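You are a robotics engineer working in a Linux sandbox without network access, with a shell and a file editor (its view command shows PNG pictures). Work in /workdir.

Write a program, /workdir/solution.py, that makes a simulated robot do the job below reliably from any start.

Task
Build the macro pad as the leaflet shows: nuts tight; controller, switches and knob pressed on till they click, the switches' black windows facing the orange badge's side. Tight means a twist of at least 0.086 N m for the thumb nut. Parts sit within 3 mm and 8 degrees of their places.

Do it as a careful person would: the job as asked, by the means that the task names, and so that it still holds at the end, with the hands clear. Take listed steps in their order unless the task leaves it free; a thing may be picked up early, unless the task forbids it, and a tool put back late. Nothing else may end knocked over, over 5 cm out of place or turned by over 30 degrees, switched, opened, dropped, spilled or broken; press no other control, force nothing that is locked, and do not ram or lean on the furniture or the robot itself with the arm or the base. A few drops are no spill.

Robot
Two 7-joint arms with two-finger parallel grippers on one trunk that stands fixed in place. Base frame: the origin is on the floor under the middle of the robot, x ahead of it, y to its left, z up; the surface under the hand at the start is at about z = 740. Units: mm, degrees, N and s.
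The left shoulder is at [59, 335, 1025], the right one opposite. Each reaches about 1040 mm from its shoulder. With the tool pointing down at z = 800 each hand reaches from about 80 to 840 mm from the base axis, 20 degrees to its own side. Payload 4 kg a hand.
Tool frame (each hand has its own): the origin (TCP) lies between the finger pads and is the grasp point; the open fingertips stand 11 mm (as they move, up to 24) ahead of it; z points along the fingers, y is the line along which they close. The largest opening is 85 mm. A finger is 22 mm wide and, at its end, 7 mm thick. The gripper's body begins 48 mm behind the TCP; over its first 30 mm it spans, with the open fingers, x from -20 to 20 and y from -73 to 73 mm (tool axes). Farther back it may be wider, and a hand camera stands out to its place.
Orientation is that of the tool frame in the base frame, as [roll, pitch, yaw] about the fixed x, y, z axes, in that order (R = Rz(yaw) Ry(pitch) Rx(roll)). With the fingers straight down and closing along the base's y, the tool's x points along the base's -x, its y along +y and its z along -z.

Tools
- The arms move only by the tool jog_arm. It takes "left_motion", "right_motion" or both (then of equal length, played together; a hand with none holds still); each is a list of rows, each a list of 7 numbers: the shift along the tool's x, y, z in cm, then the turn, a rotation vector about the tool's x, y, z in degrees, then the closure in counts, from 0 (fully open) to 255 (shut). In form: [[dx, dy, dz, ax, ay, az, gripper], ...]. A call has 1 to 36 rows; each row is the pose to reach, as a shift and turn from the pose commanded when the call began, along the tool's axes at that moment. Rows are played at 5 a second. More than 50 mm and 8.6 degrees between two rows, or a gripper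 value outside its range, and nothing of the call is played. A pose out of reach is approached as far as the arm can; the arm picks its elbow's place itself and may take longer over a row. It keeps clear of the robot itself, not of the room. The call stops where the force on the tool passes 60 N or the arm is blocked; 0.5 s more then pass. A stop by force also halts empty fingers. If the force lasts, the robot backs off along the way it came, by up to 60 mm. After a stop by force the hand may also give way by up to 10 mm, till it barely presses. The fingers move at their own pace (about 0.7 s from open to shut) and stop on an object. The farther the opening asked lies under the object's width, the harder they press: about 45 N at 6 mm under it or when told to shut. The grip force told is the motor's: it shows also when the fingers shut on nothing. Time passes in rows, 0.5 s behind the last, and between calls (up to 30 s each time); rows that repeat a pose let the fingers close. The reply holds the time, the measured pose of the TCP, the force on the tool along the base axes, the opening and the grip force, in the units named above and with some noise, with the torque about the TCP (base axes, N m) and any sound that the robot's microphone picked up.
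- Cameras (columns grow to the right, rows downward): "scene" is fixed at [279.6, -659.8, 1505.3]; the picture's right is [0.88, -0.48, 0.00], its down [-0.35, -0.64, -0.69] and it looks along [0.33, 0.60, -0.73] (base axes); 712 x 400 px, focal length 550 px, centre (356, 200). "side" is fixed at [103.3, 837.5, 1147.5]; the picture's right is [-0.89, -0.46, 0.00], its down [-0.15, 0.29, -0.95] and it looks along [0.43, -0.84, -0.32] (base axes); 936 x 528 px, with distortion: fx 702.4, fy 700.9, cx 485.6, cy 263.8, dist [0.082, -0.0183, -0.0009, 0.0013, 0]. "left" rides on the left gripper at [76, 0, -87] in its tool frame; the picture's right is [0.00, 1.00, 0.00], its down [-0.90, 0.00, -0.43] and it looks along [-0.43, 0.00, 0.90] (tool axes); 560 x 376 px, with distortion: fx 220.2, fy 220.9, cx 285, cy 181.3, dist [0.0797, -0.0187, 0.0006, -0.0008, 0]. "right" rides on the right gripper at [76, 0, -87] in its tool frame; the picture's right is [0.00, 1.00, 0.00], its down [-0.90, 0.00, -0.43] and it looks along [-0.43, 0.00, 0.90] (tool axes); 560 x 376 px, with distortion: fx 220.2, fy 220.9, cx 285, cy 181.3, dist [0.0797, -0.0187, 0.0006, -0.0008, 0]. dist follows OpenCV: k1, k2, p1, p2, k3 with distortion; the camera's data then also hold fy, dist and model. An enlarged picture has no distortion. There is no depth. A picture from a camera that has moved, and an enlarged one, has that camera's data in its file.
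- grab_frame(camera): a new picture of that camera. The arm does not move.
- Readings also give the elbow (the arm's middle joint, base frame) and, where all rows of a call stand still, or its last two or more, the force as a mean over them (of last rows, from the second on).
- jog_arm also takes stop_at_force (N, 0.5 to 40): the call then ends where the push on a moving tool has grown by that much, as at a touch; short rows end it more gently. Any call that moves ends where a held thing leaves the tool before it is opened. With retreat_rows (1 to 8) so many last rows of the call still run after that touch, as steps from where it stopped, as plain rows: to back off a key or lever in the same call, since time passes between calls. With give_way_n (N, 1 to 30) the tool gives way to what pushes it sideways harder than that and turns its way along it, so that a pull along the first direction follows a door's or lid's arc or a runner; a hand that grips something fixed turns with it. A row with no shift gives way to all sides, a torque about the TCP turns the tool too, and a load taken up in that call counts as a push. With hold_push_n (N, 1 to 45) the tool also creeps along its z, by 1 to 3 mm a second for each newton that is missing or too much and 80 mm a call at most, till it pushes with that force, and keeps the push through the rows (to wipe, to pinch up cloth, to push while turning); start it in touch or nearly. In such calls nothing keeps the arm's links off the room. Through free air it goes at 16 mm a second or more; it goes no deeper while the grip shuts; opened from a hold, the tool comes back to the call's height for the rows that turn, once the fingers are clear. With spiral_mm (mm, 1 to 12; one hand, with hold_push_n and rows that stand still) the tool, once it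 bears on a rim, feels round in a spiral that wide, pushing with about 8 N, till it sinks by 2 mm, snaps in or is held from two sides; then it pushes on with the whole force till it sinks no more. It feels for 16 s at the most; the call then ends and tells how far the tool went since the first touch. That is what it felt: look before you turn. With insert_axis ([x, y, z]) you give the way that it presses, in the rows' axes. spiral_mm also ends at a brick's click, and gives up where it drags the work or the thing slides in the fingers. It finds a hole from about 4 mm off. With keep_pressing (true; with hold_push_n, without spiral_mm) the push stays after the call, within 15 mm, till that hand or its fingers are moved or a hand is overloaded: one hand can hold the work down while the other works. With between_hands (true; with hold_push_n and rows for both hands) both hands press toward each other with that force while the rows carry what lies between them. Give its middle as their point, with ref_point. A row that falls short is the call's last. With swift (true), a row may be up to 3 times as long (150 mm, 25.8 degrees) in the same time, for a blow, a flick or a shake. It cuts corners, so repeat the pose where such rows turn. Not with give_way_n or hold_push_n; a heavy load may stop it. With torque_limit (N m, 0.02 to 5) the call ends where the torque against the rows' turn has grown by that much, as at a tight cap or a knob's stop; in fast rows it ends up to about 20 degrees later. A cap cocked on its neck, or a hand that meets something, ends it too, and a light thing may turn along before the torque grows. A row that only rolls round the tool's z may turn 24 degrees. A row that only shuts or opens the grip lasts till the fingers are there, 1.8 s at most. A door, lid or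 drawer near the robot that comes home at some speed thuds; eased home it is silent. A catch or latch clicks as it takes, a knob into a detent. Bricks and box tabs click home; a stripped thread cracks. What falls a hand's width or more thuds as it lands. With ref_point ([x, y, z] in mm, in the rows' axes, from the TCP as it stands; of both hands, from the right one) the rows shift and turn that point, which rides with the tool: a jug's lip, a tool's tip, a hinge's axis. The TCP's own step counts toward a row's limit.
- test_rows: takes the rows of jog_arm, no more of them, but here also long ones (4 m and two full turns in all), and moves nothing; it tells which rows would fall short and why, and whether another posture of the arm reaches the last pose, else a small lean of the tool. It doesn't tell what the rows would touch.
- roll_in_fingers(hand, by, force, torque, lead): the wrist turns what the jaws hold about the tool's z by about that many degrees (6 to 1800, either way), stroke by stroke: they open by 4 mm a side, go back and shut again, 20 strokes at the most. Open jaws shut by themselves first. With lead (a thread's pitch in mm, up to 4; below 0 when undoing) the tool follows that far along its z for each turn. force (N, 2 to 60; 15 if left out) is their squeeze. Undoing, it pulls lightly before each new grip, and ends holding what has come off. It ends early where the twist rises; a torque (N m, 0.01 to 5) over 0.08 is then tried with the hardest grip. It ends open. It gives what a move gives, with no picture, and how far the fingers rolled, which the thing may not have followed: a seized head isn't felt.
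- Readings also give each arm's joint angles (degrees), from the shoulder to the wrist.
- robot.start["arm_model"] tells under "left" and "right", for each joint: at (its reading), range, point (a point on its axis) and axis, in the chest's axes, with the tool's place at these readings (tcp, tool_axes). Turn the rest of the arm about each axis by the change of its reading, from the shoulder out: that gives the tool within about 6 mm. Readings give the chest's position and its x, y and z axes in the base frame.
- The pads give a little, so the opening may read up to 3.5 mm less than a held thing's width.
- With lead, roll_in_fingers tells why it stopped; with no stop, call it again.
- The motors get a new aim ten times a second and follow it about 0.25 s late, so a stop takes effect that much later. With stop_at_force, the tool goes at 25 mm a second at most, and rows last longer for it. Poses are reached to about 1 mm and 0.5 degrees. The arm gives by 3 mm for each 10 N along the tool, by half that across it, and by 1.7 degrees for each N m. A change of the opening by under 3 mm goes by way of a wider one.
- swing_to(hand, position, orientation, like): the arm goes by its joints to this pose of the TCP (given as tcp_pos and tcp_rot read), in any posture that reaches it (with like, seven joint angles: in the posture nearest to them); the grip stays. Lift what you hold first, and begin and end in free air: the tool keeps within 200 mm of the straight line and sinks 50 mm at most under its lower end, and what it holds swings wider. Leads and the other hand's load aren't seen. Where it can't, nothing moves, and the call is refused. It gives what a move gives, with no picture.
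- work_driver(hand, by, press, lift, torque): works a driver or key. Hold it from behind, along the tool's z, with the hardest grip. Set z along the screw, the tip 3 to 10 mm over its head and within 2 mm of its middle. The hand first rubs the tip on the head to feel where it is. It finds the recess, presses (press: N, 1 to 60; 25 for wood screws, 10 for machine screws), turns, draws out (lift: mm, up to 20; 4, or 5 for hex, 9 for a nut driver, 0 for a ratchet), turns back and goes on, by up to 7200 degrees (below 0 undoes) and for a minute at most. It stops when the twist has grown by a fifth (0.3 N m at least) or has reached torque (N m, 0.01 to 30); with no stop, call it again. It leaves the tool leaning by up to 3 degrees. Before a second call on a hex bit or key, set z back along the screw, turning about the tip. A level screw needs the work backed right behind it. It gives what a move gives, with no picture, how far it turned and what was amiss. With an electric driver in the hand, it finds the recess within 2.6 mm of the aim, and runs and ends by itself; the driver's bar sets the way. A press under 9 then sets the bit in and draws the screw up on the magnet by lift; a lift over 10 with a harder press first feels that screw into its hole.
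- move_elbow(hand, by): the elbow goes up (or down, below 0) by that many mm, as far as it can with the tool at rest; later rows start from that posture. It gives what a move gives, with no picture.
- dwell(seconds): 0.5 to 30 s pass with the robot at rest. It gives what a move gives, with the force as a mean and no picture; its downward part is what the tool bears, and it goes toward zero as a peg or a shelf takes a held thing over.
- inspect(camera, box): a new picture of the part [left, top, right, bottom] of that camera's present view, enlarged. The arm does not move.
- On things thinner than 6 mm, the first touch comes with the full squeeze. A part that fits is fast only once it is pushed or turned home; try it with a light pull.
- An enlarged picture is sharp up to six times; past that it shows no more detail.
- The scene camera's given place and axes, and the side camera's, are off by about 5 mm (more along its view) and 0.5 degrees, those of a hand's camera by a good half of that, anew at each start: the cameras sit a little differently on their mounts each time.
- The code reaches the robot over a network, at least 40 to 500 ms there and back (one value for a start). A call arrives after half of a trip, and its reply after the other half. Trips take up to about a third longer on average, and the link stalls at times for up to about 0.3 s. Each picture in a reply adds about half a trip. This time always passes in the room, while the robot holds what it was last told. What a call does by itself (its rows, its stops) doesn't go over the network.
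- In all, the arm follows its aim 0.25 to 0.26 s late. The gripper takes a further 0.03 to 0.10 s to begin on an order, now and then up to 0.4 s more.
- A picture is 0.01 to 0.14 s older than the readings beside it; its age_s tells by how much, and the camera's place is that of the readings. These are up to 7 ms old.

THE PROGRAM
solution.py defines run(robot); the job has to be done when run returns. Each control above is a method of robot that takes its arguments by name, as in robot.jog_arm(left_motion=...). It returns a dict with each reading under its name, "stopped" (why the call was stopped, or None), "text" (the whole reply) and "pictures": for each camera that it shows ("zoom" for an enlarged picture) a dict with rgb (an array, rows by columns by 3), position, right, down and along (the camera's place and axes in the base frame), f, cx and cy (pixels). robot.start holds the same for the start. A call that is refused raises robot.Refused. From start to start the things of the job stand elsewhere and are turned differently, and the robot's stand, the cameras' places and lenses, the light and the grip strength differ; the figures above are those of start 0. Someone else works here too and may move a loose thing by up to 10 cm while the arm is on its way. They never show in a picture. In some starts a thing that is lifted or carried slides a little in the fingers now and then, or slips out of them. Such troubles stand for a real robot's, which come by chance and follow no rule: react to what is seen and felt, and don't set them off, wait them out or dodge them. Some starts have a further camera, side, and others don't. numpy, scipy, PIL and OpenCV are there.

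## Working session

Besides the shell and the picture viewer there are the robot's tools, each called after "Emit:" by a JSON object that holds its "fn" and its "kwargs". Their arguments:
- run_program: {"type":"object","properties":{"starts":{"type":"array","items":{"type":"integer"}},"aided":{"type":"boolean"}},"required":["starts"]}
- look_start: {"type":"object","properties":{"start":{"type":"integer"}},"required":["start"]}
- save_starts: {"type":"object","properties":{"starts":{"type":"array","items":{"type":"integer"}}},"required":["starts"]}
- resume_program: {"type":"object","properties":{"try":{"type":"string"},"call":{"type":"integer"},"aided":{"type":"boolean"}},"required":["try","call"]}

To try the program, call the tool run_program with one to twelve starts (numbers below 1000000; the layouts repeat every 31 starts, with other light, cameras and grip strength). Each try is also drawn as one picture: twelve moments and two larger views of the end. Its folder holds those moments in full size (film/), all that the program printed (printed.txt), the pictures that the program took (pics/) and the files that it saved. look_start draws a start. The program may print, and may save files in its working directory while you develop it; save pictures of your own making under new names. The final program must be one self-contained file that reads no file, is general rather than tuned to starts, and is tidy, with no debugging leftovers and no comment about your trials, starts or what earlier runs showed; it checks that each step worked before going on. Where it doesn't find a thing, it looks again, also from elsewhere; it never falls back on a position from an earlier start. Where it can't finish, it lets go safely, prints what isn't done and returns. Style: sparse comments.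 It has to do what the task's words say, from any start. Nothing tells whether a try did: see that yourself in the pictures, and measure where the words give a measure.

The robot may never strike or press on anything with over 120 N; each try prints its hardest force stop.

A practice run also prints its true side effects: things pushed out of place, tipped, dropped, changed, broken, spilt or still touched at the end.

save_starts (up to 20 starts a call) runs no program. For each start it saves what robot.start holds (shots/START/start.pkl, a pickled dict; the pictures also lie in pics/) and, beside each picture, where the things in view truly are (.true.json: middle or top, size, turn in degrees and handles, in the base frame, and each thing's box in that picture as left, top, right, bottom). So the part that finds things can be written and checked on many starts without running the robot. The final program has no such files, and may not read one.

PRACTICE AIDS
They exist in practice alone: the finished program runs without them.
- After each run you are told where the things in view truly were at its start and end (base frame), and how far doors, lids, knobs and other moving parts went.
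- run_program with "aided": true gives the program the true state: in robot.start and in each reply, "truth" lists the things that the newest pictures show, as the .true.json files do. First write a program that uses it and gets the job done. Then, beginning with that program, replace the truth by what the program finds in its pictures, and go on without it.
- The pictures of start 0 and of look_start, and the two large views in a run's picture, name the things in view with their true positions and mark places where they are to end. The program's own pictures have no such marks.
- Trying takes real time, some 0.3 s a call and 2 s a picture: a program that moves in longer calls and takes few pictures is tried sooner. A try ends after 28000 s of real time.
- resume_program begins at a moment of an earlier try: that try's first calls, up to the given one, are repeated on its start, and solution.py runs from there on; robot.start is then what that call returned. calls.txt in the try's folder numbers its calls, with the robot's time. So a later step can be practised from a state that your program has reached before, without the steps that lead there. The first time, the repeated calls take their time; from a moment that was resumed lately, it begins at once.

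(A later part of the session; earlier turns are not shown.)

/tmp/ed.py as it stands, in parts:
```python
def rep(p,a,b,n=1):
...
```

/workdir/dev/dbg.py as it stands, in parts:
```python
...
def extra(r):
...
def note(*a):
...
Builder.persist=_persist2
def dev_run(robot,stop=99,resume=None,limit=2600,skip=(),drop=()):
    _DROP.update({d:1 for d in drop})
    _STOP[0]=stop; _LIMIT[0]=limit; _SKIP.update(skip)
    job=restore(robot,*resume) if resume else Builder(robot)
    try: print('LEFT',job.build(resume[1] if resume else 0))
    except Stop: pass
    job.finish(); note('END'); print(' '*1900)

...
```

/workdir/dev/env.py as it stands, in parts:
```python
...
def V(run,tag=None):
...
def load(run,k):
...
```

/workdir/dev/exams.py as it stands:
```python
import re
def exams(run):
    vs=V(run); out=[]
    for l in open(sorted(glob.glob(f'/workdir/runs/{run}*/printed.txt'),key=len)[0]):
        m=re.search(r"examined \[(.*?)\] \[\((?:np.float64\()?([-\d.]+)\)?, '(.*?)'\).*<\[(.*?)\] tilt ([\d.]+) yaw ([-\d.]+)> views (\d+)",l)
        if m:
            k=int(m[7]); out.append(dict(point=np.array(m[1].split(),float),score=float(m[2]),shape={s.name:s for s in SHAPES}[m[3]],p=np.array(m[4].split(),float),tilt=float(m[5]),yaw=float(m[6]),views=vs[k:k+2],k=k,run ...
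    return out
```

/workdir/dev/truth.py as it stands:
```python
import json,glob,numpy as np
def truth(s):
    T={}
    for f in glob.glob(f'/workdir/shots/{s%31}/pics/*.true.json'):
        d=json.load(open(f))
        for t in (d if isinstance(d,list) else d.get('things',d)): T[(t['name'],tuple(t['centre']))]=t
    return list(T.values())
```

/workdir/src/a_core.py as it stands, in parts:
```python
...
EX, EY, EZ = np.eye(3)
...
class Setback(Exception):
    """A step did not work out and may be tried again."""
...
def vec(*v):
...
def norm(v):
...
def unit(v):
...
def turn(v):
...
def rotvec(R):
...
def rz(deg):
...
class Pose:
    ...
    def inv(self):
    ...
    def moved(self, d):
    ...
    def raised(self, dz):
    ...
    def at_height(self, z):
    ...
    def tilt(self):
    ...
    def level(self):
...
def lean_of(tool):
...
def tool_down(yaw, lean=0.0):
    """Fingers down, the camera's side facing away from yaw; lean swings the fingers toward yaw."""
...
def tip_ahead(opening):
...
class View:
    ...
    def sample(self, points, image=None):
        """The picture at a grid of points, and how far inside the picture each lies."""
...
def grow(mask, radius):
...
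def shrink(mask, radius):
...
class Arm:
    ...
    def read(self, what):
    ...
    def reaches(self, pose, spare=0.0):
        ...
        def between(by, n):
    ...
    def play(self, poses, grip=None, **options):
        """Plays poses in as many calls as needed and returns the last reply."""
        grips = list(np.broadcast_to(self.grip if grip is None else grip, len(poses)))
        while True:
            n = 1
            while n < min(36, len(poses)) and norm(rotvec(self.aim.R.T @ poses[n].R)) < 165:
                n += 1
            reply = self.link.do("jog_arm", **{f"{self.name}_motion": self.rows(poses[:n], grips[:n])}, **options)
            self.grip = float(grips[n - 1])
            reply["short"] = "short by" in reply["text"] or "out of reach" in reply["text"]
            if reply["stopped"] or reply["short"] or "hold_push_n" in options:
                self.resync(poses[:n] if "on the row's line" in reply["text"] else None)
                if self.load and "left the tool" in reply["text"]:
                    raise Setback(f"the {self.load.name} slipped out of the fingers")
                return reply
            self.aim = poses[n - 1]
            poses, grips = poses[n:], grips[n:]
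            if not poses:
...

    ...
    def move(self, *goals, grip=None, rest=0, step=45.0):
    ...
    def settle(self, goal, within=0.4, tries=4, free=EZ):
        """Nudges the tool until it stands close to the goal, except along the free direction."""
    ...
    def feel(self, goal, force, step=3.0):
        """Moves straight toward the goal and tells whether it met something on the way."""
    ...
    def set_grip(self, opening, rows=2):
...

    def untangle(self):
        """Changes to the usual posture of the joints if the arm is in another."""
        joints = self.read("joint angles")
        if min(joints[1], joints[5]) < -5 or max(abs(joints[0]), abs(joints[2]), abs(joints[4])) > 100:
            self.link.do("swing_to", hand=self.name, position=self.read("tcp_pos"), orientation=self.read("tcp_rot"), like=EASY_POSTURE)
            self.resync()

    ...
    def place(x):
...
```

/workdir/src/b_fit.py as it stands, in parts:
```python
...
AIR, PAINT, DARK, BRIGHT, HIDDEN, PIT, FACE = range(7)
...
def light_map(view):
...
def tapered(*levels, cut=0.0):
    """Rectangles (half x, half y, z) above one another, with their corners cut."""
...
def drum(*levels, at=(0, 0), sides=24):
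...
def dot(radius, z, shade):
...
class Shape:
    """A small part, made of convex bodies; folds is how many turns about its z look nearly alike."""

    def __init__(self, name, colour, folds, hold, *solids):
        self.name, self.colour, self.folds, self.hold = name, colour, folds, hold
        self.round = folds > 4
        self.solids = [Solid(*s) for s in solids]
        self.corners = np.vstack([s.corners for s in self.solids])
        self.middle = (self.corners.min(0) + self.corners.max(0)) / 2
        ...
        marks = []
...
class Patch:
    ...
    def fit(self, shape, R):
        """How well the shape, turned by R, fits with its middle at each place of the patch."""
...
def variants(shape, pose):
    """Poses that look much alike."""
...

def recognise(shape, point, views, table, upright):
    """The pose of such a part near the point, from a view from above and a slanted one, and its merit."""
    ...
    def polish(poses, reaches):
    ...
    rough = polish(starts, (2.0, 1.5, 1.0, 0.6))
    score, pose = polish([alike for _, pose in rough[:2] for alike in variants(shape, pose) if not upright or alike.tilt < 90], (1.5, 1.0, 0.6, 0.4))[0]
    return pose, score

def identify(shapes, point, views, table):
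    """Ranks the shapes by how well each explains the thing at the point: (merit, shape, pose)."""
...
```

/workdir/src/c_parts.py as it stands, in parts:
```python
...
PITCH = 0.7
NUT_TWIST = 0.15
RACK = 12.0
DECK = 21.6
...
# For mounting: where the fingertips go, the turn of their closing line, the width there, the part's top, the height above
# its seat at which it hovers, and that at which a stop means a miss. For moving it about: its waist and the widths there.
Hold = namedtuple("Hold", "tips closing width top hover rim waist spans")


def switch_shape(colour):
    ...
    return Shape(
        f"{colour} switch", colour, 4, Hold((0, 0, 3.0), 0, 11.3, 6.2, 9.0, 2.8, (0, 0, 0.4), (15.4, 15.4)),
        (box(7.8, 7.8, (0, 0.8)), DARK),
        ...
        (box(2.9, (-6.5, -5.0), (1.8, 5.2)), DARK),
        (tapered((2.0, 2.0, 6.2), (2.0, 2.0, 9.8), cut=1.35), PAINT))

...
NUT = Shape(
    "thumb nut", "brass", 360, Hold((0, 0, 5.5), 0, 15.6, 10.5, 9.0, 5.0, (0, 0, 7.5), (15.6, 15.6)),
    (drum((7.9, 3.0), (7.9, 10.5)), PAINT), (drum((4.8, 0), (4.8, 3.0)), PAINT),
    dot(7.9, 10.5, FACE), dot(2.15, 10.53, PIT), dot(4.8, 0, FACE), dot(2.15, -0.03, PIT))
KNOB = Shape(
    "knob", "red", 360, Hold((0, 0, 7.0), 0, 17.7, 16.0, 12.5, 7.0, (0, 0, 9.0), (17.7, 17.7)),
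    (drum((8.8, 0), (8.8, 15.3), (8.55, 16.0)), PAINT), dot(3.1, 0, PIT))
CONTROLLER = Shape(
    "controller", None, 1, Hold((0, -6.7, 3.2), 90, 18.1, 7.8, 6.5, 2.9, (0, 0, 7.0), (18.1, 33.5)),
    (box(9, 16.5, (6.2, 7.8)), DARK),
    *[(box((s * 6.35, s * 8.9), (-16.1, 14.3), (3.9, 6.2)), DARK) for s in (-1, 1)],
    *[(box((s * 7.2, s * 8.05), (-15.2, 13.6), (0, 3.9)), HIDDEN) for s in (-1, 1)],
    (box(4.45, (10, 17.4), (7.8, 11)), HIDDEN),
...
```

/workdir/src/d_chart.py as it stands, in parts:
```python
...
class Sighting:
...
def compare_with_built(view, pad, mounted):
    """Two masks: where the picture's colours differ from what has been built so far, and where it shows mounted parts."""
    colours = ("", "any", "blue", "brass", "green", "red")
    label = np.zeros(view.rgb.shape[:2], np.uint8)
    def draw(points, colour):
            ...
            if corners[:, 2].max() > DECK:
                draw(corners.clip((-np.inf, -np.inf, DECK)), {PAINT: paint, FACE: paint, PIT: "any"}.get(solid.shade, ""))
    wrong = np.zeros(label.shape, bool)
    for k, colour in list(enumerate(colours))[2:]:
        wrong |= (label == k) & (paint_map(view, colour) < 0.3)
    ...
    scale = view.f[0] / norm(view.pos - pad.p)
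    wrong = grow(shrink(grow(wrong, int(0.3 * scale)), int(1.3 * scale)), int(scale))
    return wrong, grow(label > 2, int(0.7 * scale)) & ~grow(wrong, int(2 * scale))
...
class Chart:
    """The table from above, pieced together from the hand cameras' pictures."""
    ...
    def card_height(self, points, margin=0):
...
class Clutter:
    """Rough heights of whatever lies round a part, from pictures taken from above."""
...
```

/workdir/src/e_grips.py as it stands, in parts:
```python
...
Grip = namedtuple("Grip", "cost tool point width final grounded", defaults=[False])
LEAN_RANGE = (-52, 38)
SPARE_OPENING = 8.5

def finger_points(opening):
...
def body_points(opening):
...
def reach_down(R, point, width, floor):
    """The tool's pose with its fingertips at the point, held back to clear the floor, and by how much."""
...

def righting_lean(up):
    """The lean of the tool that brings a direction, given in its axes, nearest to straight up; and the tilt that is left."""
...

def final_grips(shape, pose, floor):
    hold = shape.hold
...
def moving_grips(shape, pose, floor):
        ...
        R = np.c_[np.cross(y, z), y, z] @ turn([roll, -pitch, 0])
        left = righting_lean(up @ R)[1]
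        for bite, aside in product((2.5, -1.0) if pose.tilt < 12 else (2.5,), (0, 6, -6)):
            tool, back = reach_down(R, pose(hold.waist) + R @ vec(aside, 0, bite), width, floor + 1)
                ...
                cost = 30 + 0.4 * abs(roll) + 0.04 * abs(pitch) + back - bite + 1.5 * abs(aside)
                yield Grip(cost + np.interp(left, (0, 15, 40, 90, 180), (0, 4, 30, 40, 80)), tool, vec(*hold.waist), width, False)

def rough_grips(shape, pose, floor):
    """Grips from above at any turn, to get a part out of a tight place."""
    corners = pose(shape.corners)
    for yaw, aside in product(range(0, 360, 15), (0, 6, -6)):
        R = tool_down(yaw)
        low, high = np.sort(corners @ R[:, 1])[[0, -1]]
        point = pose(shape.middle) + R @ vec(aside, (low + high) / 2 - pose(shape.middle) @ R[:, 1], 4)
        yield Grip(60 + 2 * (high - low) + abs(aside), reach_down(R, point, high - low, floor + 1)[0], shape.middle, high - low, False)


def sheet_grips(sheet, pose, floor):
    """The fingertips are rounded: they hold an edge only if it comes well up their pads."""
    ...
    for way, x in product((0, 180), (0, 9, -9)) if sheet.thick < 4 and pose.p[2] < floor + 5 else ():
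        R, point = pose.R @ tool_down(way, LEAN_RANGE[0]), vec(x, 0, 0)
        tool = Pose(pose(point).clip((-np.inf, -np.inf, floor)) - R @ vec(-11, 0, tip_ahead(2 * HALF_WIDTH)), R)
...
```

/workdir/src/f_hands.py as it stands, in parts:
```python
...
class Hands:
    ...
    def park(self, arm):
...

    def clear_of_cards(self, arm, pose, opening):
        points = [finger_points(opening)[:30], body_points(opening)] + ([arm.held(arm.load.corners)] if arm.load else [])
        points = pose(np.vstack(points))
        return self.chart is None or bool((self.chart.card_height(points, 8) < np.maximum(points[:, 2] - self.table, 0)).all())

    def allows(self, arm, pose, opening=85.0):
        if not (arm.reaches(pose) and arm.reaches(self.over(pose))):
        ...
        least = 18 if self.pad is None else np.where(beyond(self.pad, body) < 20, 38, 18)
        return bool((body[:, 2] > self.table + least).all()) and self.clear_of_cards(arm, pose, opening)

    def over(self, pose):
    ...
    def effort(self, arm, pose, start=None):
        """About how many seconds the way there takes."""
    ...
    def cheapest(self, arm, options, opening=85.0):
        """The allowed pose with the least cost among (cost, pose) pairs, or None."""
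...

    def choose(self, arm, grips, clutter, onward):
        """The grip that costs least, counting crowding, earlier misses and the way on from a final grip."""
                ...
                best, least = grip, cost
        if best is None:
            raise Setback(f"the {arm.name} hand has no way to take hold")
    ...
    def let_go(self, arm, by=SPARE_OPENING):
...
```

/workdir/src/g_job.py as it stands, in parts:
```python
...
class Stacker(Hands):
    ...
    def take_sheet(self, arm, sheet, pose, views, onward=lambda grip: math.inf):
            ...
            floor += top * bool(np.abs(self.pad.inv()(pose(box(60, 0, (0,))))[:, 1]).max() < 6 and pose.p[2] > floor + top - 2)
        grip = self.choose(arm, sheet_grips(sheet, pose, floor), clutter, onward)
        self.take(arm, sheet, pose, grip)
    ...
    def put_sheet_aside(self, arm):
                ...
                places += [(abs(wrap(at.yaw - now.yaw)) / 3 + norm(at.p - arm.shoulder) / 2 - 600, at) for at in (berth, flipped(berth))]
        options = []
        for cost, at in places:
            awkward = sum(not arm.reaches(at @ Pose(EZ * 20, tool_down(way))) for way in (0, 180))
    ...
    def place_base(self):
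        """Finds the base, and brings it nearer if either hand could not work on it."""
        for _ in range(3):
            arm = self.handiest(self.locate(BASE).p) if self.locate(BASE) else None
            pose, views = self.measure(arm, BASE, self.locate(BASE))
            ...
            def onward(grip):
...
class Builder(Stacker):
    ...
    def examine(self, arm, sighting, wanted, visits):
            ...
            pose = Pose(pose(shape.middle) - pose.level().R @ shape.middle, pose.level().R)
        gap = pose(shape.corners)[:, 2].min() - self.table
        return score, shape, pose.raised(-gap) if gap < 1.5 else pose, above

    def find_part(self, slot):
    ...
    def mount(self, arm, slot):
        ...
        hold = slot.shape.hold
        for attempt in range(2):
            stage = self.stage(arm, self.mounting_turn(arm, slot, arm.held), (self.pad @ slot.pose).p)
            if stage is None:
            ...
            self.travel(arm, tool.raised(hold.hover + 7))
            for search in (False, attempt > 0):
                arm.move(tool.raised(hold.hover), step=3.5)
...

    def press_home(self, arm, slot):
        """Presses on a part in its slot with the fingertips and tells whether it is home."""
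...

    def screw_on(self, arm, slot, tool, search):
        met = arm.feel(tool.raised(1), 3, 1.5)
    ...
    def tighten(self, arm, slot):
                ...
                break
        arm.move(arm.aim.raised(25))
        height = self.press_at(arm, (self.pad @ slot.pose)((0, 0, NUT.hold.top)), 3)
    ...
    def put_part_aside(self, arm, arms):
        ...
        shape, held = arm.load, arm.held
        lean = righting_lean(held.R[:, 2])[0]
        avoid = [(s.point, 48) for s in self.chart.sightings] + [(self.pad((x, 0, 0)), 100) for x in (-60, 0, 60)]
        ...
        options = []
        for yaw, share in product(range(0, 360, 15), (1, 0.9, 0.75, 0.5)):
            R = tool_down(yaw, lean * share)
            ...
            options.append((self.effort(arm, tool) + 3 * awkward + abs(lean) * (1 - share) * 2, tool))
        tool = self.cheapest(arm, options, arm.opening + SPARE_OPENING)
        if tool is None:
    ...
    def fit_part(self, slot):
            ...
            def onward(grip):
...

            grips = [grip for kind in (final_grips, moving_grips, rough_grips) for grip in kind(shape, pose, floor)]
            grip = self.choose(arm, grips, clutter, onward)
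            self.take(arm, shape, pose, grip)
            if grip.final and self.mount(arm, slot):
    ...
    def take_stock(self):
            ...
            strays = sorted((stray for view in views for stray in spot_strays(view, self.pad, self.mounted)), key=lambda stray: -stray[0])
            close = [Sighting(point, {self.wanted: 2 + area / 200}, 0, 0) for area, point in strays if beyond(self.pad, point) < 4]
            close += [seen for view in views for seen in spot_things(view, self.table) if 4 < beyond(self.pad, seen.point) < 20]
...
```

View /workdir/dev/m1.png

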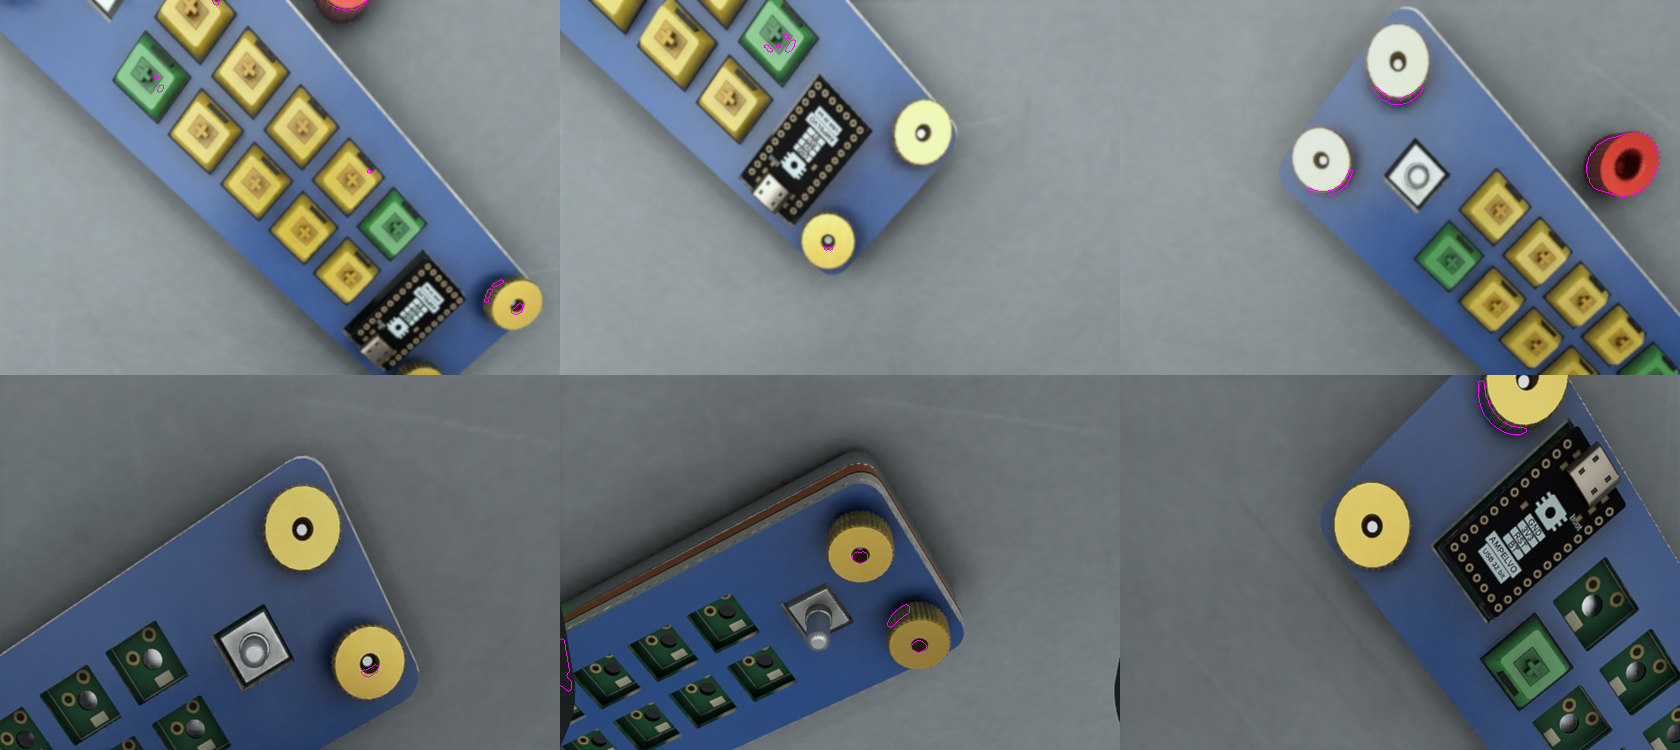

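```bash
cd /workdir/dev; cat ed.py; cat > /tmp/e.py <<'E'
from ed import *
# ---- telltales
rep('b_fit.py','''    """A small part, made of convex bodies; folds is how many turns about its z look nearly alike."""

    def __init__(self, name, colour, folds, hold, *solids):
        self.name, self.colour, self.folds, self.hold = name, colour, folds, hold
''','''    """A small part, made of convex bodies; folds is how many turns about its z look nearly alike.

    A recess that tells such turns apart is given by its normal, points in it and points round it."""

    def __init__(self, name, colour, folds, hold, *solids, recess=None):
        self.name, self.colour, self.folds, self.hold, self.recess = name, colour, folds, hold, recess
''')
rep('b_fit.py','''def recognise(''','''def recess_evidence(shape, pose, views):
    """Above zero where the pictures show the shape's recess in its place, below where they show none."""
    evidence = 0.0
    for view in views if shape.recess else ():
        normal, *places = shape.recess
        inside, around = (view.sample(pose(points)[None], light_map(view))[0] for points in places)
        facing = float(pose.R @ unit(normal) @ unit(view.pos - pose(places[0][0])))
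        evidence += np.clip((facing - 0.15) / 0.3, 0, 1) * (np.clip((np.median(around) - np.percentile(inside, 25)) / 0.5, 0, 1) - 0.4)
    return evidence


def recognise(''')
rep('b_fit.py','''    score, pose = polish([alike for _, pose in rough[:2] for alike in variants(shape, pose) if not upright or alike.tilt < 90], (1.5, 1.0, 0.6, 0.4))[0]
''','''    fine = polish([alike for _, pose in rough[:2] for alike in variants(shape, pose)], (1.5, 1.0, 0.6, 0.4))
    score, pose = max(fine, key=lambda fit: fit[0] + 0.12 * recess_evidence(shape, fit[1], views))
''')
rep('c_parts.py','''        (tapered((2.0, 2.0, 6.2), (2.0, 2.0, 9.8), cut=1.35), PAINT))''','''        (tapered((2.0, 2.0, 6.2), (2.0, 2.0, 9.8), cut=1.35), PAINT),
        recess=((0, -1, 0.44), *([(x, z / 3 - 6.9, z) for x in xs for z in (2.6, 3.5, 4.4)] for xs in ((0, -1, 1, -2, 2), (-4.4, 4.4)))))''')
rep('c_parts.py','''PAINT), dot(3.1, 0, PIT))''','''PAINT), dot(3.1, 0, PIT),
    recess=(-EZ, drum((2.9, 0), (1.5, 0)), drum((6.3, 0))))''')
rep('c_parts.py','''# its seat at which it hovers, and that at which a stop means a miss. For moving it about: its waist and the widths there.
Hold = namedtuple("Hold", "tips closing width top hover rim waist spans")
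''','''# its seat at which it hovers, and that at which a stop means a miss. For moving it about: its waist, the widths there,
# and how far from upright it will be once let go at each tilt.
Hold = namedtuple("Hold", "tips closing width top hover rim waist spans tumble")
BLOCK_TUMBLE = (0, 15, 30, 45, 80, 100, 135, 180), (0, 4, 20, 50, 36, 36, 70, 80)
SWITCH_TUMBLE = (0, 15, 31, 42, 62, 69, 77, 87, 104, 112, 125, 138, 180), (0, 3, 6, 60, 60, 30, 30, 60, 45, 45, 70, 65, 80)
''')
rep('c_parts.py','(15.4, 15.4))','(15.4, 15.4), SWITCH_TUMBLE)')
rep('c_parts.py','(15.6, 15.6))','(15.6, 15.6), BLOCK_TUMBLE)')
rep('c_parts.py','(17.7, 17.7))','(17.7, 17.7), BLOCK_TUMBLE)')
rep('c_parts.py','(18.1, 33.5))','(18.1, 33.5), BLOCK_TUMBLE)')
rep('c_parts.py','NUT_TWIST = 0.15','NUT_TWIST = (0.11, 0.14)')
# ---- strays
rep('d_chart.py','''colours = ("", "any", "blue", "brass", "green", "red")''','''colours = ("", "any", "blue", "brass", "green", "red", "shiny")''')
rep('d_chart.py','''                draw(corners.clip((-np.inf, -np.inf, DECK)), {PAINT: paint, FACE: paint, PIT: "any"}.get(solid.shade, ""))''',
'''                shades = {PAINT: "shiny" if slot.shape is NUT else paint, FACE: paint, PIT: "shiny"}
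                draw(corners.clip((-np.inf, -np.inf, DECK)), shades.get(solid.shade, ""))''')
rep('d_chart.py','list(enumerate(colours))[2:]','list(enumerate(colours))[2:6]')
rep('d_chart.py','''    wrong = grow(shrink(grow(wrong, int(0.3 * scale))''','''    wrong = grow(shrink(grow(wrong & (label != 6), int(0.3 * scale))''')
rep('g_job.py','{self.wanted: 2 + area / 200}','{self.wanted: area / 60}')
# ---- grips
between('e_grips.py','def righting_lean','def final_grips','''def release_costs(shape, held):
    """For each of the tool's leans, how bad it is to let the held part go there: by its tilt and by its drop."""
    tilts = np.degrees(np.arccos(np.clip(UPWARD @ held.R[:, 2], -1, 1)))
    drops = (UPWARD @ held(shape.corners).T).min(1) - (UPWARD @ FINGER_ENDS.T).min(1)
    return np.interp(tilts, *shape.hold.tumble) + 3 * np.maximum(drops, 0) + 0.02 * np.abs(LEANS)


''')
rep('e_grips.py','''LEAN_RANGE = (-52, 38)
''','''LEANS = np.arange(-52, 39, 3)
UPWARD = np.array([tool_down(0, lean)[2] for lean in LEANS])
FINGER_ENDS = np.array([(-10.5, 0, 23.5), (10.5, 0, 23.5)])
''')
rep('e_grips.py','LEAN_RANGE[0]','LEANS[0]')
rep('e_grips.py','''        left = righting_lean(up @ R)[1]
''','')
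rep('e_grips.py','cost + np.interp(left, (0, 15, 40, 90, 180), (0, 4, 30, 40, 80))','cost + release_costs(shape, tool.inv() @ pose).min()')
rep('e_grips.py','''    """Grips from above at any turn, to get a part out of a tight place."""
    corners = pose(shape.corners)
    for yaw, aside in product(range(0, 360, 15), (0, 6, -6)):
        R = tool_down(yaw)
        low, high = np.sort(corners @ R[:, 1])[[0, -1]]
        point = pose(shape.middle) + R @ vec(aside, (low + high) / 2 - pose(shape.middle) @ R[:, 1], 4)
        yield Grip(60 + 2 * (high - low) + abs(aside), reach_down(R, point, high - low, floor + 1)[0], shape.middle, high - low, False)
''','''    """Grips at any turn and lean, to get a part out of a tight place."""
    corners, middle = pose(shape.corners), pose(shape.middle)
    for yaw, pitch, roll in product(range(0, 360, 15), (0, 15, -15, 28, -28, 38, -42), (0, 12, -12, 24, -24)):
        R = tool_down(yaw) @ turn([roll, -pitch, 0])
        low, high = np.sort(corners @ R[:, 1])[[0, -1]]
        for aside in (0, 6, -6):
            tool, back = reach_down(R, middle + R @ vec(aside, (low + high) / 2 - middle @ R[:, 1], 4), high - low, floor + 1)
            if back < 6:
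                cost = 60 + 2 * (high - low) + abs(aside) + 0.2 * abs(pitch) + 0.6 * abs(roll) + 2 * back
                yield Grip(cost, tool, shape.middle, high - low, False)
''')
between('g_job.py','        lean = righting_lean(held.R[:, 2])[0]','        avoid = ','')
between('g_job.py','        for yaw, share in product(range(0, 360, 15), (1, 0.9','        tool = self.cheapest(arm, options, arm.opening + SPARE','''        for yaw, (lean, cost) in product(range(0, 360, 15), zip(LEANS, release_costs(shape, held))):
            R = tool_down(yaw, lean)
            tool = Pose(spot - R @ held(shape.middle), R)
            tool = tool.raised(self.table - (tool @ held)(shape.corners)[:, 2].min())
            awkward = sum(not arm.reaches(grip.tool) for grip in final_grips(shape, (tool @ held).level(), 0)) if not shape.round else 0
            options.append((self.effort(arm, tool) + 3 * awkward + cost, tool))
''')
rep('g_job.py','''        gap = pose(shape.corners)[:, 2].min() - self.table
        return score, shape, pose.raised(-gap) if gap < 1.5 else pose, above
''','''        gap, sight = pose(shape.corners)[:, 2].min() - self.table, pose.p - above.pos
        return score, shape, pose.moved(-gap * sight / sight[2]) if gap < 1.5 else pose, above
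''')
# ---- mounting
between('g_job.py','            for search in (False, attempt > 0):','    def press_home','''            for _ in range(2):
                arm.move(tool.raised(hold.hover), step=3.5)
                arm.settle(tool)
                if (self.screw_on if slot.shape is NUT else self.press_on)(arm, slot, tool):
                    return True
                arm.move(arm.aim.raised(3), step=3)
        raise Setback(f"the {slot.name} did not go into its place")

    def press_on(self, arm, slot, tool):
        hold, clicks = slot.shape.hold, self.link.clicks
        for force in (8, 16, 28):
            arm.feel(tool.raised(-8), force, 2)
            note("pressed", force, tool.inv()(arm.pose.p) * vec(1, 1, -1), arm.force)
            height = arm.pose.p[2] - tool.p[2]
            if self.link.clicks > clicks or height > hold.rim:
                break
        if self.link.clicks == clicks and height > 2.5:
            return False
        facing = [done for done in self.mounted if abs(done.pose.p[0] - slot.pose.p[0]) < 1 and done.shape is not NUT]
        for other in facing:
            arm.play([arm.aim.moved(0.9 * unit(self.pad.R @ (slot.pose.p - other.pose.p)))])
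        self.let_go(arm, 3.2)
        for loose in [slot] + facing:
            if self.link.clicks <= clicks and not self.press_home(arm, loose) and loose is slot:
                raise Setback(f"the {slot.name} did not click home")
        return True

''')
rep('g_job.py','for attempt in range(2):\n            stage','for _ in range(3):\n            stage')
between('g_job.py','    def screw_on','        arm.move(arm.aim.raised(25))','''    def screw_on(self, arm, slot, tool):
        for force in (3, 8):
            met = arm.feel(tool.raised(0.5), force, 1.5)
            note("nut at", force, met, tool.inv()(arm.pose.p) * vec(1, 1, -1))
            if met and arm.pose.p[2] - tool.p[2] < NUT.hold.rim:
                self.tighten(arm, slot)
                return True
        return False

    def tighten(self, arm, slot):
        """Spins the nut down in quick strokes, tightens it slowly with the hardest grip, and feels where its top is."""
        arm.load, middle, tight = None, arm.aim, False
        arm.set_grip(0)
        strength = arm.read("grip_force")
        firm, apart = max(NUT.hold.width - 260 / max(strength, 10), 0), NUT.hold.width + 5.5
        rolls = [*range(0, 145, 24), 144, *range(144, -145, -24), -144, *range(-144, 1, 24)]
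        for _ in range(12):
            stroke = [Pose(middle.p - EZ * PITCH * 0.8 * (k > 20), middle.R @ rz(roll)) for k, roll in enumerate(rolls)]
            reply = arm.play(stroke, [firm] * 8 + [apart] * 14 + [firm] * 7, torque_limit=0.06)
            note("stroke", arm.pose.p, arm.force, arm.opening, arm.read("grip_force"), round(rotvec(middle.R.T @ arm.pose.R)[2]), extra(reply))
            middle = middle.at_height(max(arm.aim.p[2], self.table + DECK + NUT.hold.tips[2] + tip_ahead(0) - 0.5))
            if reply["stopped"] or reply["short"]:
                arm.set_grip(apart)
                arm.move(middle)
                arm.set_grip(0)
                slowly = [middle @ Pose((0, 0, 0), rz(roll)) for roll in range(2, 61, 2)]
                tight = "torque" in (arm.play(slowly, torque_limit=float(np.clip(0.004 * strength, *NUT_TWIST)))["stopped"] or "")
                note("tightened", strength, arm.pose.p, arm.force, arm.opening, round(rotvec(middle.R.T @ arm.pose.R)[2]), self.link.last["stopped"])
                if tight:
                    break
                arm.set_grip(apart)
                arm.move(middle)
            elif arm.opening < NUT.hold.width - 2:
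                break
        arm.set_grip(apart)
''')
# ---- posture
rep('a_core.py','''    def untangle(self):
        """Changes to the usual posture of the joints if the arm is in another."""
        joints = self.read("joint angles")
        if min(joints[1], joints[5]) < -5 or max(abs(joints[0]), abs(joints[2]), abs(joints[4])) > 100:
''','''    def tangled(self):
        joints = self.read("joint angles")
        return min(joints[1], joints[5]) < -5 or max(abs(joints[0]), abs(joints[2]), abs(joints[4])) > 120

    def untangle(self):
        """Changes to the usual posture of the joints if the arm is in another."""
        if self.tangled():
''')
rep('f_hands.py','''        options = []
        for by, lean, x in product(''','''        if arm.tangled():
            self.park(arm)
            arm.untangle()
        options = []
        for by, lean, x in product(''')
E
python3 /tmp/e.py; cd ..; grep -n "righting_lean\|LEAN_RANGE\|feel_for_hole\|hold_push" src/*.py; grep -h "torque grew" runs/027_start5/printed.txt | head -1; grep -n "stopped" runs/018_start0/printed.txt | head -2 | cut -c1-250
```

```text
def rep(p,a,b,n=1):
    p='/workdir/src/'+p; s=open(p).read()
    assert s.count(a)>=1,(p,a)
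    assert n==0 or s.count(a)==n,(p,a,s.count(a))
    open(p,'w').write(s.replace(a,b))
def between(p,a,b,new):
    p='/workdir/src/'+p; s=open(p).read()
    i=s.index(a); j=s.index(b,i+1)
    open(p,'w').write(s[:i]+new+s[j:])
src/a_core.py:310:            if reply["stopped"] or reply["short"] or "hold_push_n" in options:
[201 359s] stroke [508.1 -14.  791.2] [0.7 0.7 0.1] 15.5 -0.02 -97 stopped in row 26 (left hand): the torque grew by the amount asked; the commanded pose is now the measured one
4:[3 402s] 0.05 0.2 [0.01, 0.16, 0.01] stopped in row 2 (right hand): the torque grew by the amount asked; the commanded pose is now the measured one
7:[5 404s] 0.08 0.2 [-0.02, 0.1, -0.05] stopped in row 2 (right hand): the torque grew by the amount asked; the commanded pose is now the measured one
```

```bash
cd /workdir/dev; cat > /tmp/e.py <<'E'
from ed import *
rep('a_core.py',' or "hold_push_n" in options','')
rep('c_parts.py','NUT_TWIST = (0.11, 0.14)','NUT_TWIST = 0.11')
between('g_job.py','    def tighten(','        arm.move(arm.aim.raised(25))','''    def tighten(self, arm, slot):
        """Spins the nut down in quick strokes, tightens it slowly with the hardest grip, and feels where its top is."""
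        arm.load, middle, tight, stalls = None, arm.aim, False, 0
        arm.set_grip(0)
        firm, apart = max(NUT.hold.width - 260 / max(arm.read("grip_force"), 10), 0), NUT.hold.width + 5.5
        rolls = [*range(0, 145, 24), 144, *range(144, -145, -24), -144, *range(-144, 1, 24)]
        for _ in range(14):
            stroke = [Pose(middle.p - EZ * PITCH * 0.8 * (k > 20), middle.R @ rz(roll)) for k, roll in enumerate(rolls)]
            reply = arm.play(stroke, [firm] * 8 + [apart] * 14 + [firm] * 7, torque_limit=0.06)
            note("stroke", arm.pose.p, arm.force, arm.opening, arm.read("grip_force"), round(rotvec(middle.R.T @ arm.pose.R)[2]), reply["stopped"])
            middle = middle.at_height(max(arm.aim.p[2], self.table + DECK + NUT.hold.tips[2] + tip_ahead(0) - 0.5))
            stalls = stalls + 1 if reply["twisted"] else 0
            if reply["stopped"] or reply["short"]:
                arm.set_grip(apart)
                arm.move(middle)
                arm.set_grip(0)
                reply = arm.play([middle @ Pose((0, 0, 0), rz(roll)) for roll in range(2, 61, 2)], torque_limit=NUT_TWIST)
                note("tightened", arm.read("grip_force"), arm.pose.p, arm.force, arm.opening, round(rotvec(middle.R.T @ arm.pose.R)[2]), reply["stopped"])
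                tight = reply["twisted"] or stalls > 3
                if tight:
                    arm.play([arm.aim @ Pose((0, 0, 0), rz(roll)) for roll in (2, 4, 6, 8, 8, 8)])
                    note("twist", arm.read("ft_torque")[2], extra(self.link.last))
                    break
                arm.set_grip(apart)
                arm.move(middle)
            elif arm.opening < NUT.hold.width - 2:
                break
        arm.set_grip(apart)
''')
rep('a_core.py','''            reply["short"] = "short by" in reply["text"] or "out of reach" in reply["text"]
''','''            reply["short"] = "short by" in reply["text"] or "out of reach" in reply["text"]
            reply["twisted"] = "the torque grew" in reply["text"]
''')
rep('g_job.py','''            grips = [grip for kind in (final_grips, moving_grips, rough_grips) for grip in kind(shape, pose, floor)]
            grip = self.choose(arm, grips, clutter, onward)
''','''            kinds = (0, final_grips), (25, moving_grips), (90, rough_grips)
            grip = self.choose(arm, [(least, kind(shape, pose, floor)) for least, kind in kinds], clutter, onward)
''')
rep('g_job.py','self.choose(arm, sheet_grips(sheet, pose, floor), clutter, onward)','self.choose(arm, [(0, sheet_grips(sheet, pose, floor))], clutter, onward)')
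between('f_hands.py','    def choose(','        if best is None:','''    def choose(self, arm, kinds, clutter, onward):
        """The grip that costs least, counting crowding, earlier misses and the way on from a final grip.

        Each kind of grips comes with the least that any of them can cost."""
        best, least = None, math.inf
        for lowest, grips in kinds:
            for grip in sorted(grips, key=lambda grip: grip.cost) if lowest < least else ():
                opening = grip.width + SPARE_OPENING
                if grip.cost >= least:
                    break
                misses = sum(norm(tool.p - grip.tool.p) < 7 and abs(tool.R[:, 1] @ grip.tool.R[:, 1]) > 0.95 for tool in self.missed)
                cost = grip.cost + self.effort(arm, grip.tool) + 20 * misses + 80 * clutter.cost(grip.tool(finger_points(opening)))
                if cost < least and self.allows(arm, grip.tool, opening):
                    cost += onward(grip) if grip.final else 0
                    if cost < least:
                        best, least = grip, cost
''')
E
python3 /tmp/e.py; cat >> dbg.py <<'E'

_FLIP={}
_examine=Builder.examine
def _examine2(self,arm,sighting,wanted,visits):
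    score,shape,pose,above=_examine(self,arm,sighting,wanted,visits)
    if shape is wanted and score>.78 and _FLIP.get(shape.name,0)>0:
        _FLIP[shape.name]-=1; pose=variants(shape,pose)[1]; note('TEST FLIP',pose)
        pose=pose.raised(max(self.table-pose(shape.corners)[:,2].min(),0))
    return score,shape,pose,above
Builder.examine=_examine2
E
sed -i 's/skip=(),drop=()):/skip=(),drop=(),flip=()):\n    _FLIP.update({f:2 for f in flip})/' dbg.py
cat > t.py <<'E'
exec(open('/workdir/dev/env.py').read()); exec(open('/workdir/dev/exams.py').read())
import time
E=[e for r in ('027_start10','027_start1') for e in exams(r) if e['score']>.75 and e['shape'] is not NUT and e['shape'] is not CONTROLLER]
for e in [e for e in E if e['shape'] is KNOB][:4]+[e for e in E if e['shape'] is not KNOB][::3]:
    sh=e['shape']; t=time.time()
    s,_,pose=identify([sh],e['point'],e['views'],739.8)[0]
    print(e['run'],e['k'],sh.name[:5],f"was t{e['tilt']:.0f} y{e['yaw']:.0f} now t{pose.tilt:.0f} y{pose.yaw:.0f} s{s:.2f}",[round(float(recess_evidence(sh,q,e['views'])),2) for q in variants(sh,pose)],round(time.time()-t,1))
job=load('027_start12',12); vs=V('027_start12'); job.chart=Chart(job.table,vs[137:149]); job.missed=[]
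arm=job.arms[1]; pose=Pose((829.5,-331.5,job.table))
cl=Clutter([vs[152]],pose(NUT.corners),job.table,45); t=time.time()
g=job.choose(arm,[(l,k(NUT,pose,job.table)) for l,k in ((0,final_grips),(25,moving_grips),(90,rough_grips))],cl,lambda g:0); print(g.tool.p,g.tool.R,time.time()-t)
E
OMP_NUM_THREADS=1 python3 t.py
```

```text
027_start10 280 knob was t0 y3 now t0 y3 s0.93 [0.0, -0.76] 0.5
027_start10 282 knob was t0 y-6 now t0 y-6 s0.95 [0.0, -0.66] 0.5
027_start10 305 knob was t0 y2 now t180 y129 s0.86 [1.2, 0.0] 1.9
027_start10 328 knob was t0 y-3 now t180 y-33 s0.91 [1.2, 0.0] 0.4
027_start10 121 green was t0 y-115 now t0 y-115 s0.86 [0.17, -0.52, -0.32, -0.29] 3.8
027_start10 148 yello was t0 y-108 now t0 y-108 s0.96 [1.02, -0.42, -0.19, -0.34] 0.7
027_start10 177 yello was t0 y175 now t0 y175 s0.97 [0.5, -0.45, -0.43, -0.48] 0.8
027_start10 202 yello was t29 y-45 now t29 y-45 s0.96 [0.74, -0.61, -0.25, 0.2] 3.2
027_start10 212 yello was t29 y-46 now t29 y-46 s0.92 [0.77, -0.64, -0.32, 0.3] 3.1
027_start10 241 yello was t109 y176 now t109 y177 s0.89 [0.0, -0.59, -0.09, 0.0] 3.6
027_start10 247 yello was t28 y-68 now t28 y-68 s0.93 [0.88, -0.59, -0.34, -0.08] 3.5
027_start10 255 yello was t139 y-50 now t139 y-50 s0.91 [0.0, -0.32, 0.0, 0.0] 3.3
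027_start10 276 yello was t0 y-132 now t0 y-132 s0.87 [1.01, -0.45, -0.08, -0.16] 3.0
027_start1 232 green was t110 y-112 now t110 y-112 s0.85 [0.72, 0.0, 0.0, 0.0] 3.6
027_start1 261 green was t70 y150 now t70 y149 s0.86 [1.2, -0.1, 0.0, 0.0] 3.4
027_start1 267 green was t138 y179 now t138 y179 s0.86 [0.72, 0.0, 0.0, 0.0] 3.4
027_start1 273 green was t138 y-178 now t138 y-179 s0.86 [0.74, 0.0, 0.0, 0.0] 3.2
027_start1 302 green was t0 y165 now t0 y165 s0.94 [0.39, -0.35, -0.5, -0.43] 0.7
027_start1 333 yello was t0 y150 now t0 y150 s0.97 [1.01, -0.59, -0.18, -0.15] 0.7
027_start1 358 yello was t0 y-80 now t0 y-80 s0.93 [1.05, -0.38, -0.13, -0.23] 0.7
027_start1 376 yello was t29 y30 now t29 y30 s0.95 [0.0, -0.14, -0.76, -0.49] 3.3
027_start1 407 yello was t109 y124 now t109 y124 s0.85 [0.1, 0.0, 0.0, -0.72] 3.4
027_start1 413 yello was t0 y179 now t0 y179 s1.02 [0.45, -0.36, -0.45, -0.43] 0.7Traceback (most recent call last):
  File "/workdir/dev/t.py", line 11, in <module>
    g=job.choose(arm,[(l,k(NUT,pose,job.table)) for l,k in ((0,final_grips),(25,moving_grips),(90,rough_grips))],cl,lambda g:0); print(g.tool.p,g.tool.R,time.time()-t)
  File "/workdir/src/f_hands.py", line 173, in choose
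    raise Setback(f"the {arm.name} hand has no way to take hold")
Setback: the right hand has no way to take hold
```

```bash
cd /workdir/dev; cat > t.py <<'E'
exec(open('/workdir/dev/env.py').read())
job=load('027_start12',12); vs=V('027_start12'); job.chart=ch=Chart(job.table,vs[137:149]); job.missed=[]
ys=ch.grid[0,:,1]; c=ch.cards; k=np.flatnonzero(np.abs(np.diff(c))>30); print([(ys[i],c[i],c[i+1]) for i in k])
arm=job.arms[1]; pose=Pose((829.5,-331.5,job.table))
from collections import Counter
C=Counter(); best=[]
for g in rough_grips(NUT,pose,job.table):
    o=g.width+8.5
    r=arm.reaches(g.tool) and arm.reaches(job.over(g.tool))
    if not r: C['reach']+=1; continue
    for name,pts in (('f',finger_points(o)[:30]),('b',body_points(o))):
        P=g.tool(pts); bad=ch.card_height(P,8)>=np.maximum(P[:,2]-job.table,0)
        if bad.any(): C[name]+=1; best.append((name,int(bad.sum()),P[bad][0].round(),round(lean_of(g.tool)))); break
    else: C['ok']+=1
print(C); print(sorted([b for b in best if b[0]=='b'],key=lambda b:b[1])[:6]); print(sorted([b for b in best if b[0]=='f'],key=lambda b:b[1])[:4])
E
OMP_NUM_THREADS=1 python3 t.py; python3 - <<'E'
import json
d=json.load(open('/workdir/shots/12/pics/000_scene.true.json'))
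for t in (d if isinstance(d,list) else d.get('things',d)):
    s=json.dumps(t)
    if 'card' in s or 'leaf' in s or 'note' in s: print(s[:300])
E
```

```text
[(np.float64(-612.0), np.float64(2000.0), np.float64(930.0)), (np.float64(-566.0), np.float64(838.0), np.float64(700.0)), (np.float64(-354.0), np.float64(730.0), np.float64(2000.0)), (np.float64(-254.0), np.float64(2000.0), np.float64(824.0)), (np.float64(-252.0), np.float64(824.0), np.float64(786.0)), (np.float64(194.0), np.float64(924.0), np.float64(2000.0))]
Counter({'reach': 608, 'f': 160, 'b': 24})
[('b', 4, array([ 824., -207.,  827.]), 19), ('b', 7, array([ 820., -370.,  871.]), 19), ('b', 9, array([ 771., -362.,  843.]), 12), ('b', 11, array([ 844., -362.,  858.]), 12), ('b', 12, array([ 859., -353.,  794.]), 12), ('b', 12, array([ 859., -353.,  794.]), 12)]
[('f', 1, array([ 845., -346.,  749.]), 12), ('f', 1, array([ 844., -346.,  748.]), 19), ('f', 1, array([ 815., -346.,  740.]), 12), ('f', 1, array([ 845., -346.,  749.]), 12)]
```

```bash
cd /workdir/dev; cat > /tmp/e.py <<'E'
from ed import *
rep('f_hands.py','def clear_of_cards(self, arm, pose, opening):','def clear_of_cards(self, arm, pose, opening, margin=8):')
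rep('f_hands.py','self.chart.card_height(points, 8)','self.chart.card_height(points, margin)')
rep('f_hands.py','def allows(self, arm, pose, opening=85.0):','def allows(self, arm, pose, opening=85.0, margin=8):')
rep('f_hands.py','.all()) and self.clear_of_cards(arm, pose, opening)','.all()) and self.clear_of_cards(arm, pose, opening, margin)')
rep('f_hands.py','''self.allows(arm, grip.tool, opening):
                    cost += onward(grip) if grip.final else 0
''','''self.allows(arm, grip.tool, opening, 0):
                    cost += 100 * (not self.clear_of_cards(arm, grip.tool, opening)) + (onward(grip) if grip.final else 0)
''')
rep('e_grips.py','if back < 6:','if back < 7.5:')
E
python3 /tmp/e.py; cat > t.py <<'E'
exec(open('/workdir/dev/env.py').read())
job=load('027_start12',12); vs=V('027_start12'); job.chart=ch=Chart(job.table,vs[137:149]); job.missed=[]
arm=job.arms[1]
for p in ((829.5,-331.5),(829.5,-310),(850,-300),(870,-300),(770,-150),(690,-380),(330,0),(300,-200)):
    pose=Pose((*p,job.table))
    cl=Clutter([vs[152]],pose(NUT.corners),job.table,45); t=time.time()
    try: g=job.choose(arm,[(l,k(NUT,pose,job.table)) for l,k in ((0,final_grips),(25,moving_grips),(90,rough_grips))],cl,lambda g:0); print(p,g.tool.R[:,1].round(2),round(time.time()-t,1))
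    except Setback as e: print(p,e)
E
OMP_NUM_THREADS=1 python3 t.py; cd ..; sed -n 1,78p dev/mock.py | cut -c1-220
```

```text
[433 0s] grip right moving cost 33.28 150.46 lean 38.0 at [0.  0.  7.5] crowd 0.19
(829.5, -331.5) [0.87 0.5  0.  ] 2.8
[433 0s] grip right moving cost 47.09 62.95 lean 26.91 at [0.  0.  7.5] crowd 0.16
(829.5, -310) [0.95 0.05 0.3 ] 2.1
[433 0s] grip right moving cost 28.95 137.3 lean 20.0 at [0.  0.  7.5] crowd 0.05
(850, -300) [ 0. -1.  0.] 2.5
[433 0s] grip right moving cost 28.95 133.54 lean 20.0 at [0.  0.  7.5] crowd 0.0
(870, -300) [ 0. -1.  0.] 2.5
[433 0s] grip right moving cost 28.47 30.81 lean 12.0 at [0.  0.  7.5] crowd 0.0
(770, -150) [-0.  1.  0.] 0.6
[433 0s] grip right moving cost 37.51 41.86 lean 12.0 at [0.  0.  7.5] crowd 0.0
(690, -380) [ 0. -1.  0.] 1.2
[433 0s] grip right final cost 0.0 2.1 lean 0.0 at [0.  0.  5.5] crowd 0.0
(330, 0) [0. 1. 0.] 0.0
[433 0s] grip right moving cost 28.51 29.82 lean 12.0 at [0.  0.  7.5] crowd 0.0
(300, -200) [0.5  0.87 0.  ] 0.5
import sys,os
os.chdir('/tmp')
exec(open('/workdir/dev/env.py').read())
from truth import truth
class Mock:
    class Refused(Exception): pass
    def __init__(s,n):
        s.start=pickle.load(open(f'/workdir/shots/{n%31}/start.pkl','rb')); s.r={k:v for k,v in s.start.items() if k!='pictures'}
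        s.pose={h:Pose(s.r[h+'_tcp_pos'],Rotation.from_euler('xyz',s.r[h+'_tcp_rot'],degrees=True).as_matrix()) for h in('left','right')}
        s.r['right_joint angles']=s.r['left_joint angles']=[0,30,0,90,0,70,17]; s.width=0; s.job=None; s.tw={}; s.bad=0
    def jog_arm(s,**k):
        for h in ('left','right'):
            rows=k.get(h+'_motion')
            if not rows: continue
            assert len(rows)<=36
            arm=next(a for a in s.job.arms if a.name==h)
            prev=s.pose[h]; base=prev
            for r in rows:
                q=base@Pose(vec(*r[:3])*10,turn(r[3:6]))
                assert norm(q.p-prev.p)<50 and norm(rotvec(q.R@prev.R.T))<(24.01 if 'torque_limit' in k else 8.6),(norm(q.p-prev.p),norm(rotvec(q.R@prev.R.T)))
                t=arm.twist(q); t0=s.tw.get(h,t); t=t0+wrap(t-t0); s.tw[h]=t
                st=norm(q.p-q.R[:,2]*WRIST-arm.shoulder); b=angle(arm.forearm(q),EZ)
                if not -9<t<335 or st>729 or not 12<b<118: s.bad+=1; print('   BAD',h,q.p,round(t),round(st),round(b))
                prev=q
            s.pose[h]=q; s.r[h+'_tcp_pos']=q.p.tolist(); s.r[h+'_tcp_rot']=Rotation.from_matrix(q.R).as_euler('xyz',degrees=True).tolist()
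            s.r[h+'_opening']=max((255-r[6])/3,s.width if s.width else 0)
        s.r['time']+=len(rows or k['left_motion'])/5+.8
        return {**s.r,'stopped':'x' if k.get('stop_at_force') in(3,) or k.get('torque_limit')==NUT_TWIST or ('torque_limit' in k and np.random.rand()<.3) else None,'text':'heard: snap' if k.get('stop_at_force')==8 else '
    def inspect(s,camera,box):
        s.r['time']+=2
        z=560/(box[2]-box[0]); return {'text':'','pictures':{'zoom':dict(rgb=np.full((376,560,3),128,np.uint8),f=220*z,cx=(285-box[0])*z,cy=(181-box[1])*z)}}
    def roll_in_fingers(s,**k): return {**s.r,'stopped':'x','text':'torque asked','fingers rolled':2100}
def trial(n,vs,small=True):
    m=Mock(n); job=Builder(m); m.job=job; T=truth(n)
    job.chart=Chart(740,vs); job.table=740.
    true={}
    for sh in PLATES+[BASE]:
        t=next(t for t in T if sh.name in t['name']); R=rz(t['yaw'])
        if t['tilt']: R=R@turn([0,t['tilt']*(1 if R[0,0]>0 else -1),0])
        true[sh]=Pose((*t['centre'][:2],t['foot_top_z'][0]+(8.5 if t['tilt'] else 0)),R)
    def measure(arm,sheet,guess):
        print('   guess err',sheet.name,guess.p-true[sheet].p,wrap(guess.yaw-true[sheet].yaw,180)); return true[sheet],job.view_along(arm,sheet,true[sheet])
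    job.measure=measure
    take=job.take
    def take2(arm,thing,pose,grip): m.width=grip.width; take(arm,thing,pose,grip)
    job.take=take2
    let=job.let_go
    def let2(arm,*a):
        if arm.load in true: q=(arm.pose@arm.held).level(); true[arm.load]=q.at_height(752 if q.p[2]>743 else 740)
        else: last[0]=(arm.pose@arm.held)
        m.width=0; let(arm,*a)
    job.let_go=let2; last=[None]
    globals()['refine']=lambda shape,pose,*a,**k:(pose,1. if pose.tilt<.1 and abs(pose.p[2]-740-getattr(shape,'seat',0))<.1 else .9)
    job.survey=lambda:None
    job.place_base()
    for sh in PLATES: job.lay_plate(sh)
    rng=np.random.default_rng(n)
    def find_part(slot):
        sh=slot.shape
        if last[0] is None:
            R=rz(rng.uniform(0,360))@turn([rng.choice([0,0,0,20,30,72,110,119,140]) if sh.folds==4 else 0,0,0])@rz(90*rng.integers(4))
            p=Pose((rng.uniform(340,760),rng.uniform(-420,265),0),R)
            while beyond(job.pad,p.p+EZ*740)<25 or job.chart.card_height(p.p,25)>0: p=Pose((rng.uniform(340,830),rng.uniform(-420,265),0),R)
        else:
            p=last[0]
            if p.tilt<35: p=p.level()
        p=p.raised(740-p(sh.corners)[:,2].min()); last[0]=None
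        print('  part',sh.name,p)
        arm=job.handiest(p.p,(job.pad@slot.pose).p); a=job.peek(arm,p.p,3.2); job.peek(arm,p.p,3.6,unlike=a); return arm,p,a
    job.find_part=find_part; job.feel_for_hole=lambda *a:None; job.press_at=lambda *a:0
    for slot in SLOTS if small else (): last[0]=None; job.fit_part(slot); m.width=0
    job.finish(); print('RESULT',n,'time',m.r['time'],'bad',m.bad)
_refine=refine
keys=[int(a) for a in sys.argv[1:]]
for n,vs in surveys(keys).items():
    refine=_refine
    try: trial(n,vs)
    except Exception: traceback.print_exc()
```

```bash
cd /workdir; python3 - <<'E'
s=open('dev/mock.py').read()
import re
i=s.index("'text':'heard: snap'"); j=s.index('\n',i)
s=s[:i]+"'text':'heard: snap' if k.get('stop_at_force')==8 else 'the torque grew' if k.get('torque_limit')==NUT_TWIST else ''}"+s[j:]
open('dev/mock.py','w').write(s)
E
OMP_NUM_THREADS=1 timeout 550 python3 dev/mock.py 5 9 2>&1 | grep -E "RESULT|BAD|Error|Setback|line " | head -20; cat dev/mk.sh
```

```text
RESULT 5 time 1037.4000000000017 bad 0
RESULT 9 time 1250.4000000000042 bad 0
#!/bin/bash
cd /workdir; cat src/*.py dev/dbg.py "$@" > solution.py; python3 -m pyflakes solution.py 2>/dev/null | head; python3 -c "import ast;ast.parse(open('/workdir/solution.py').read())"
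```

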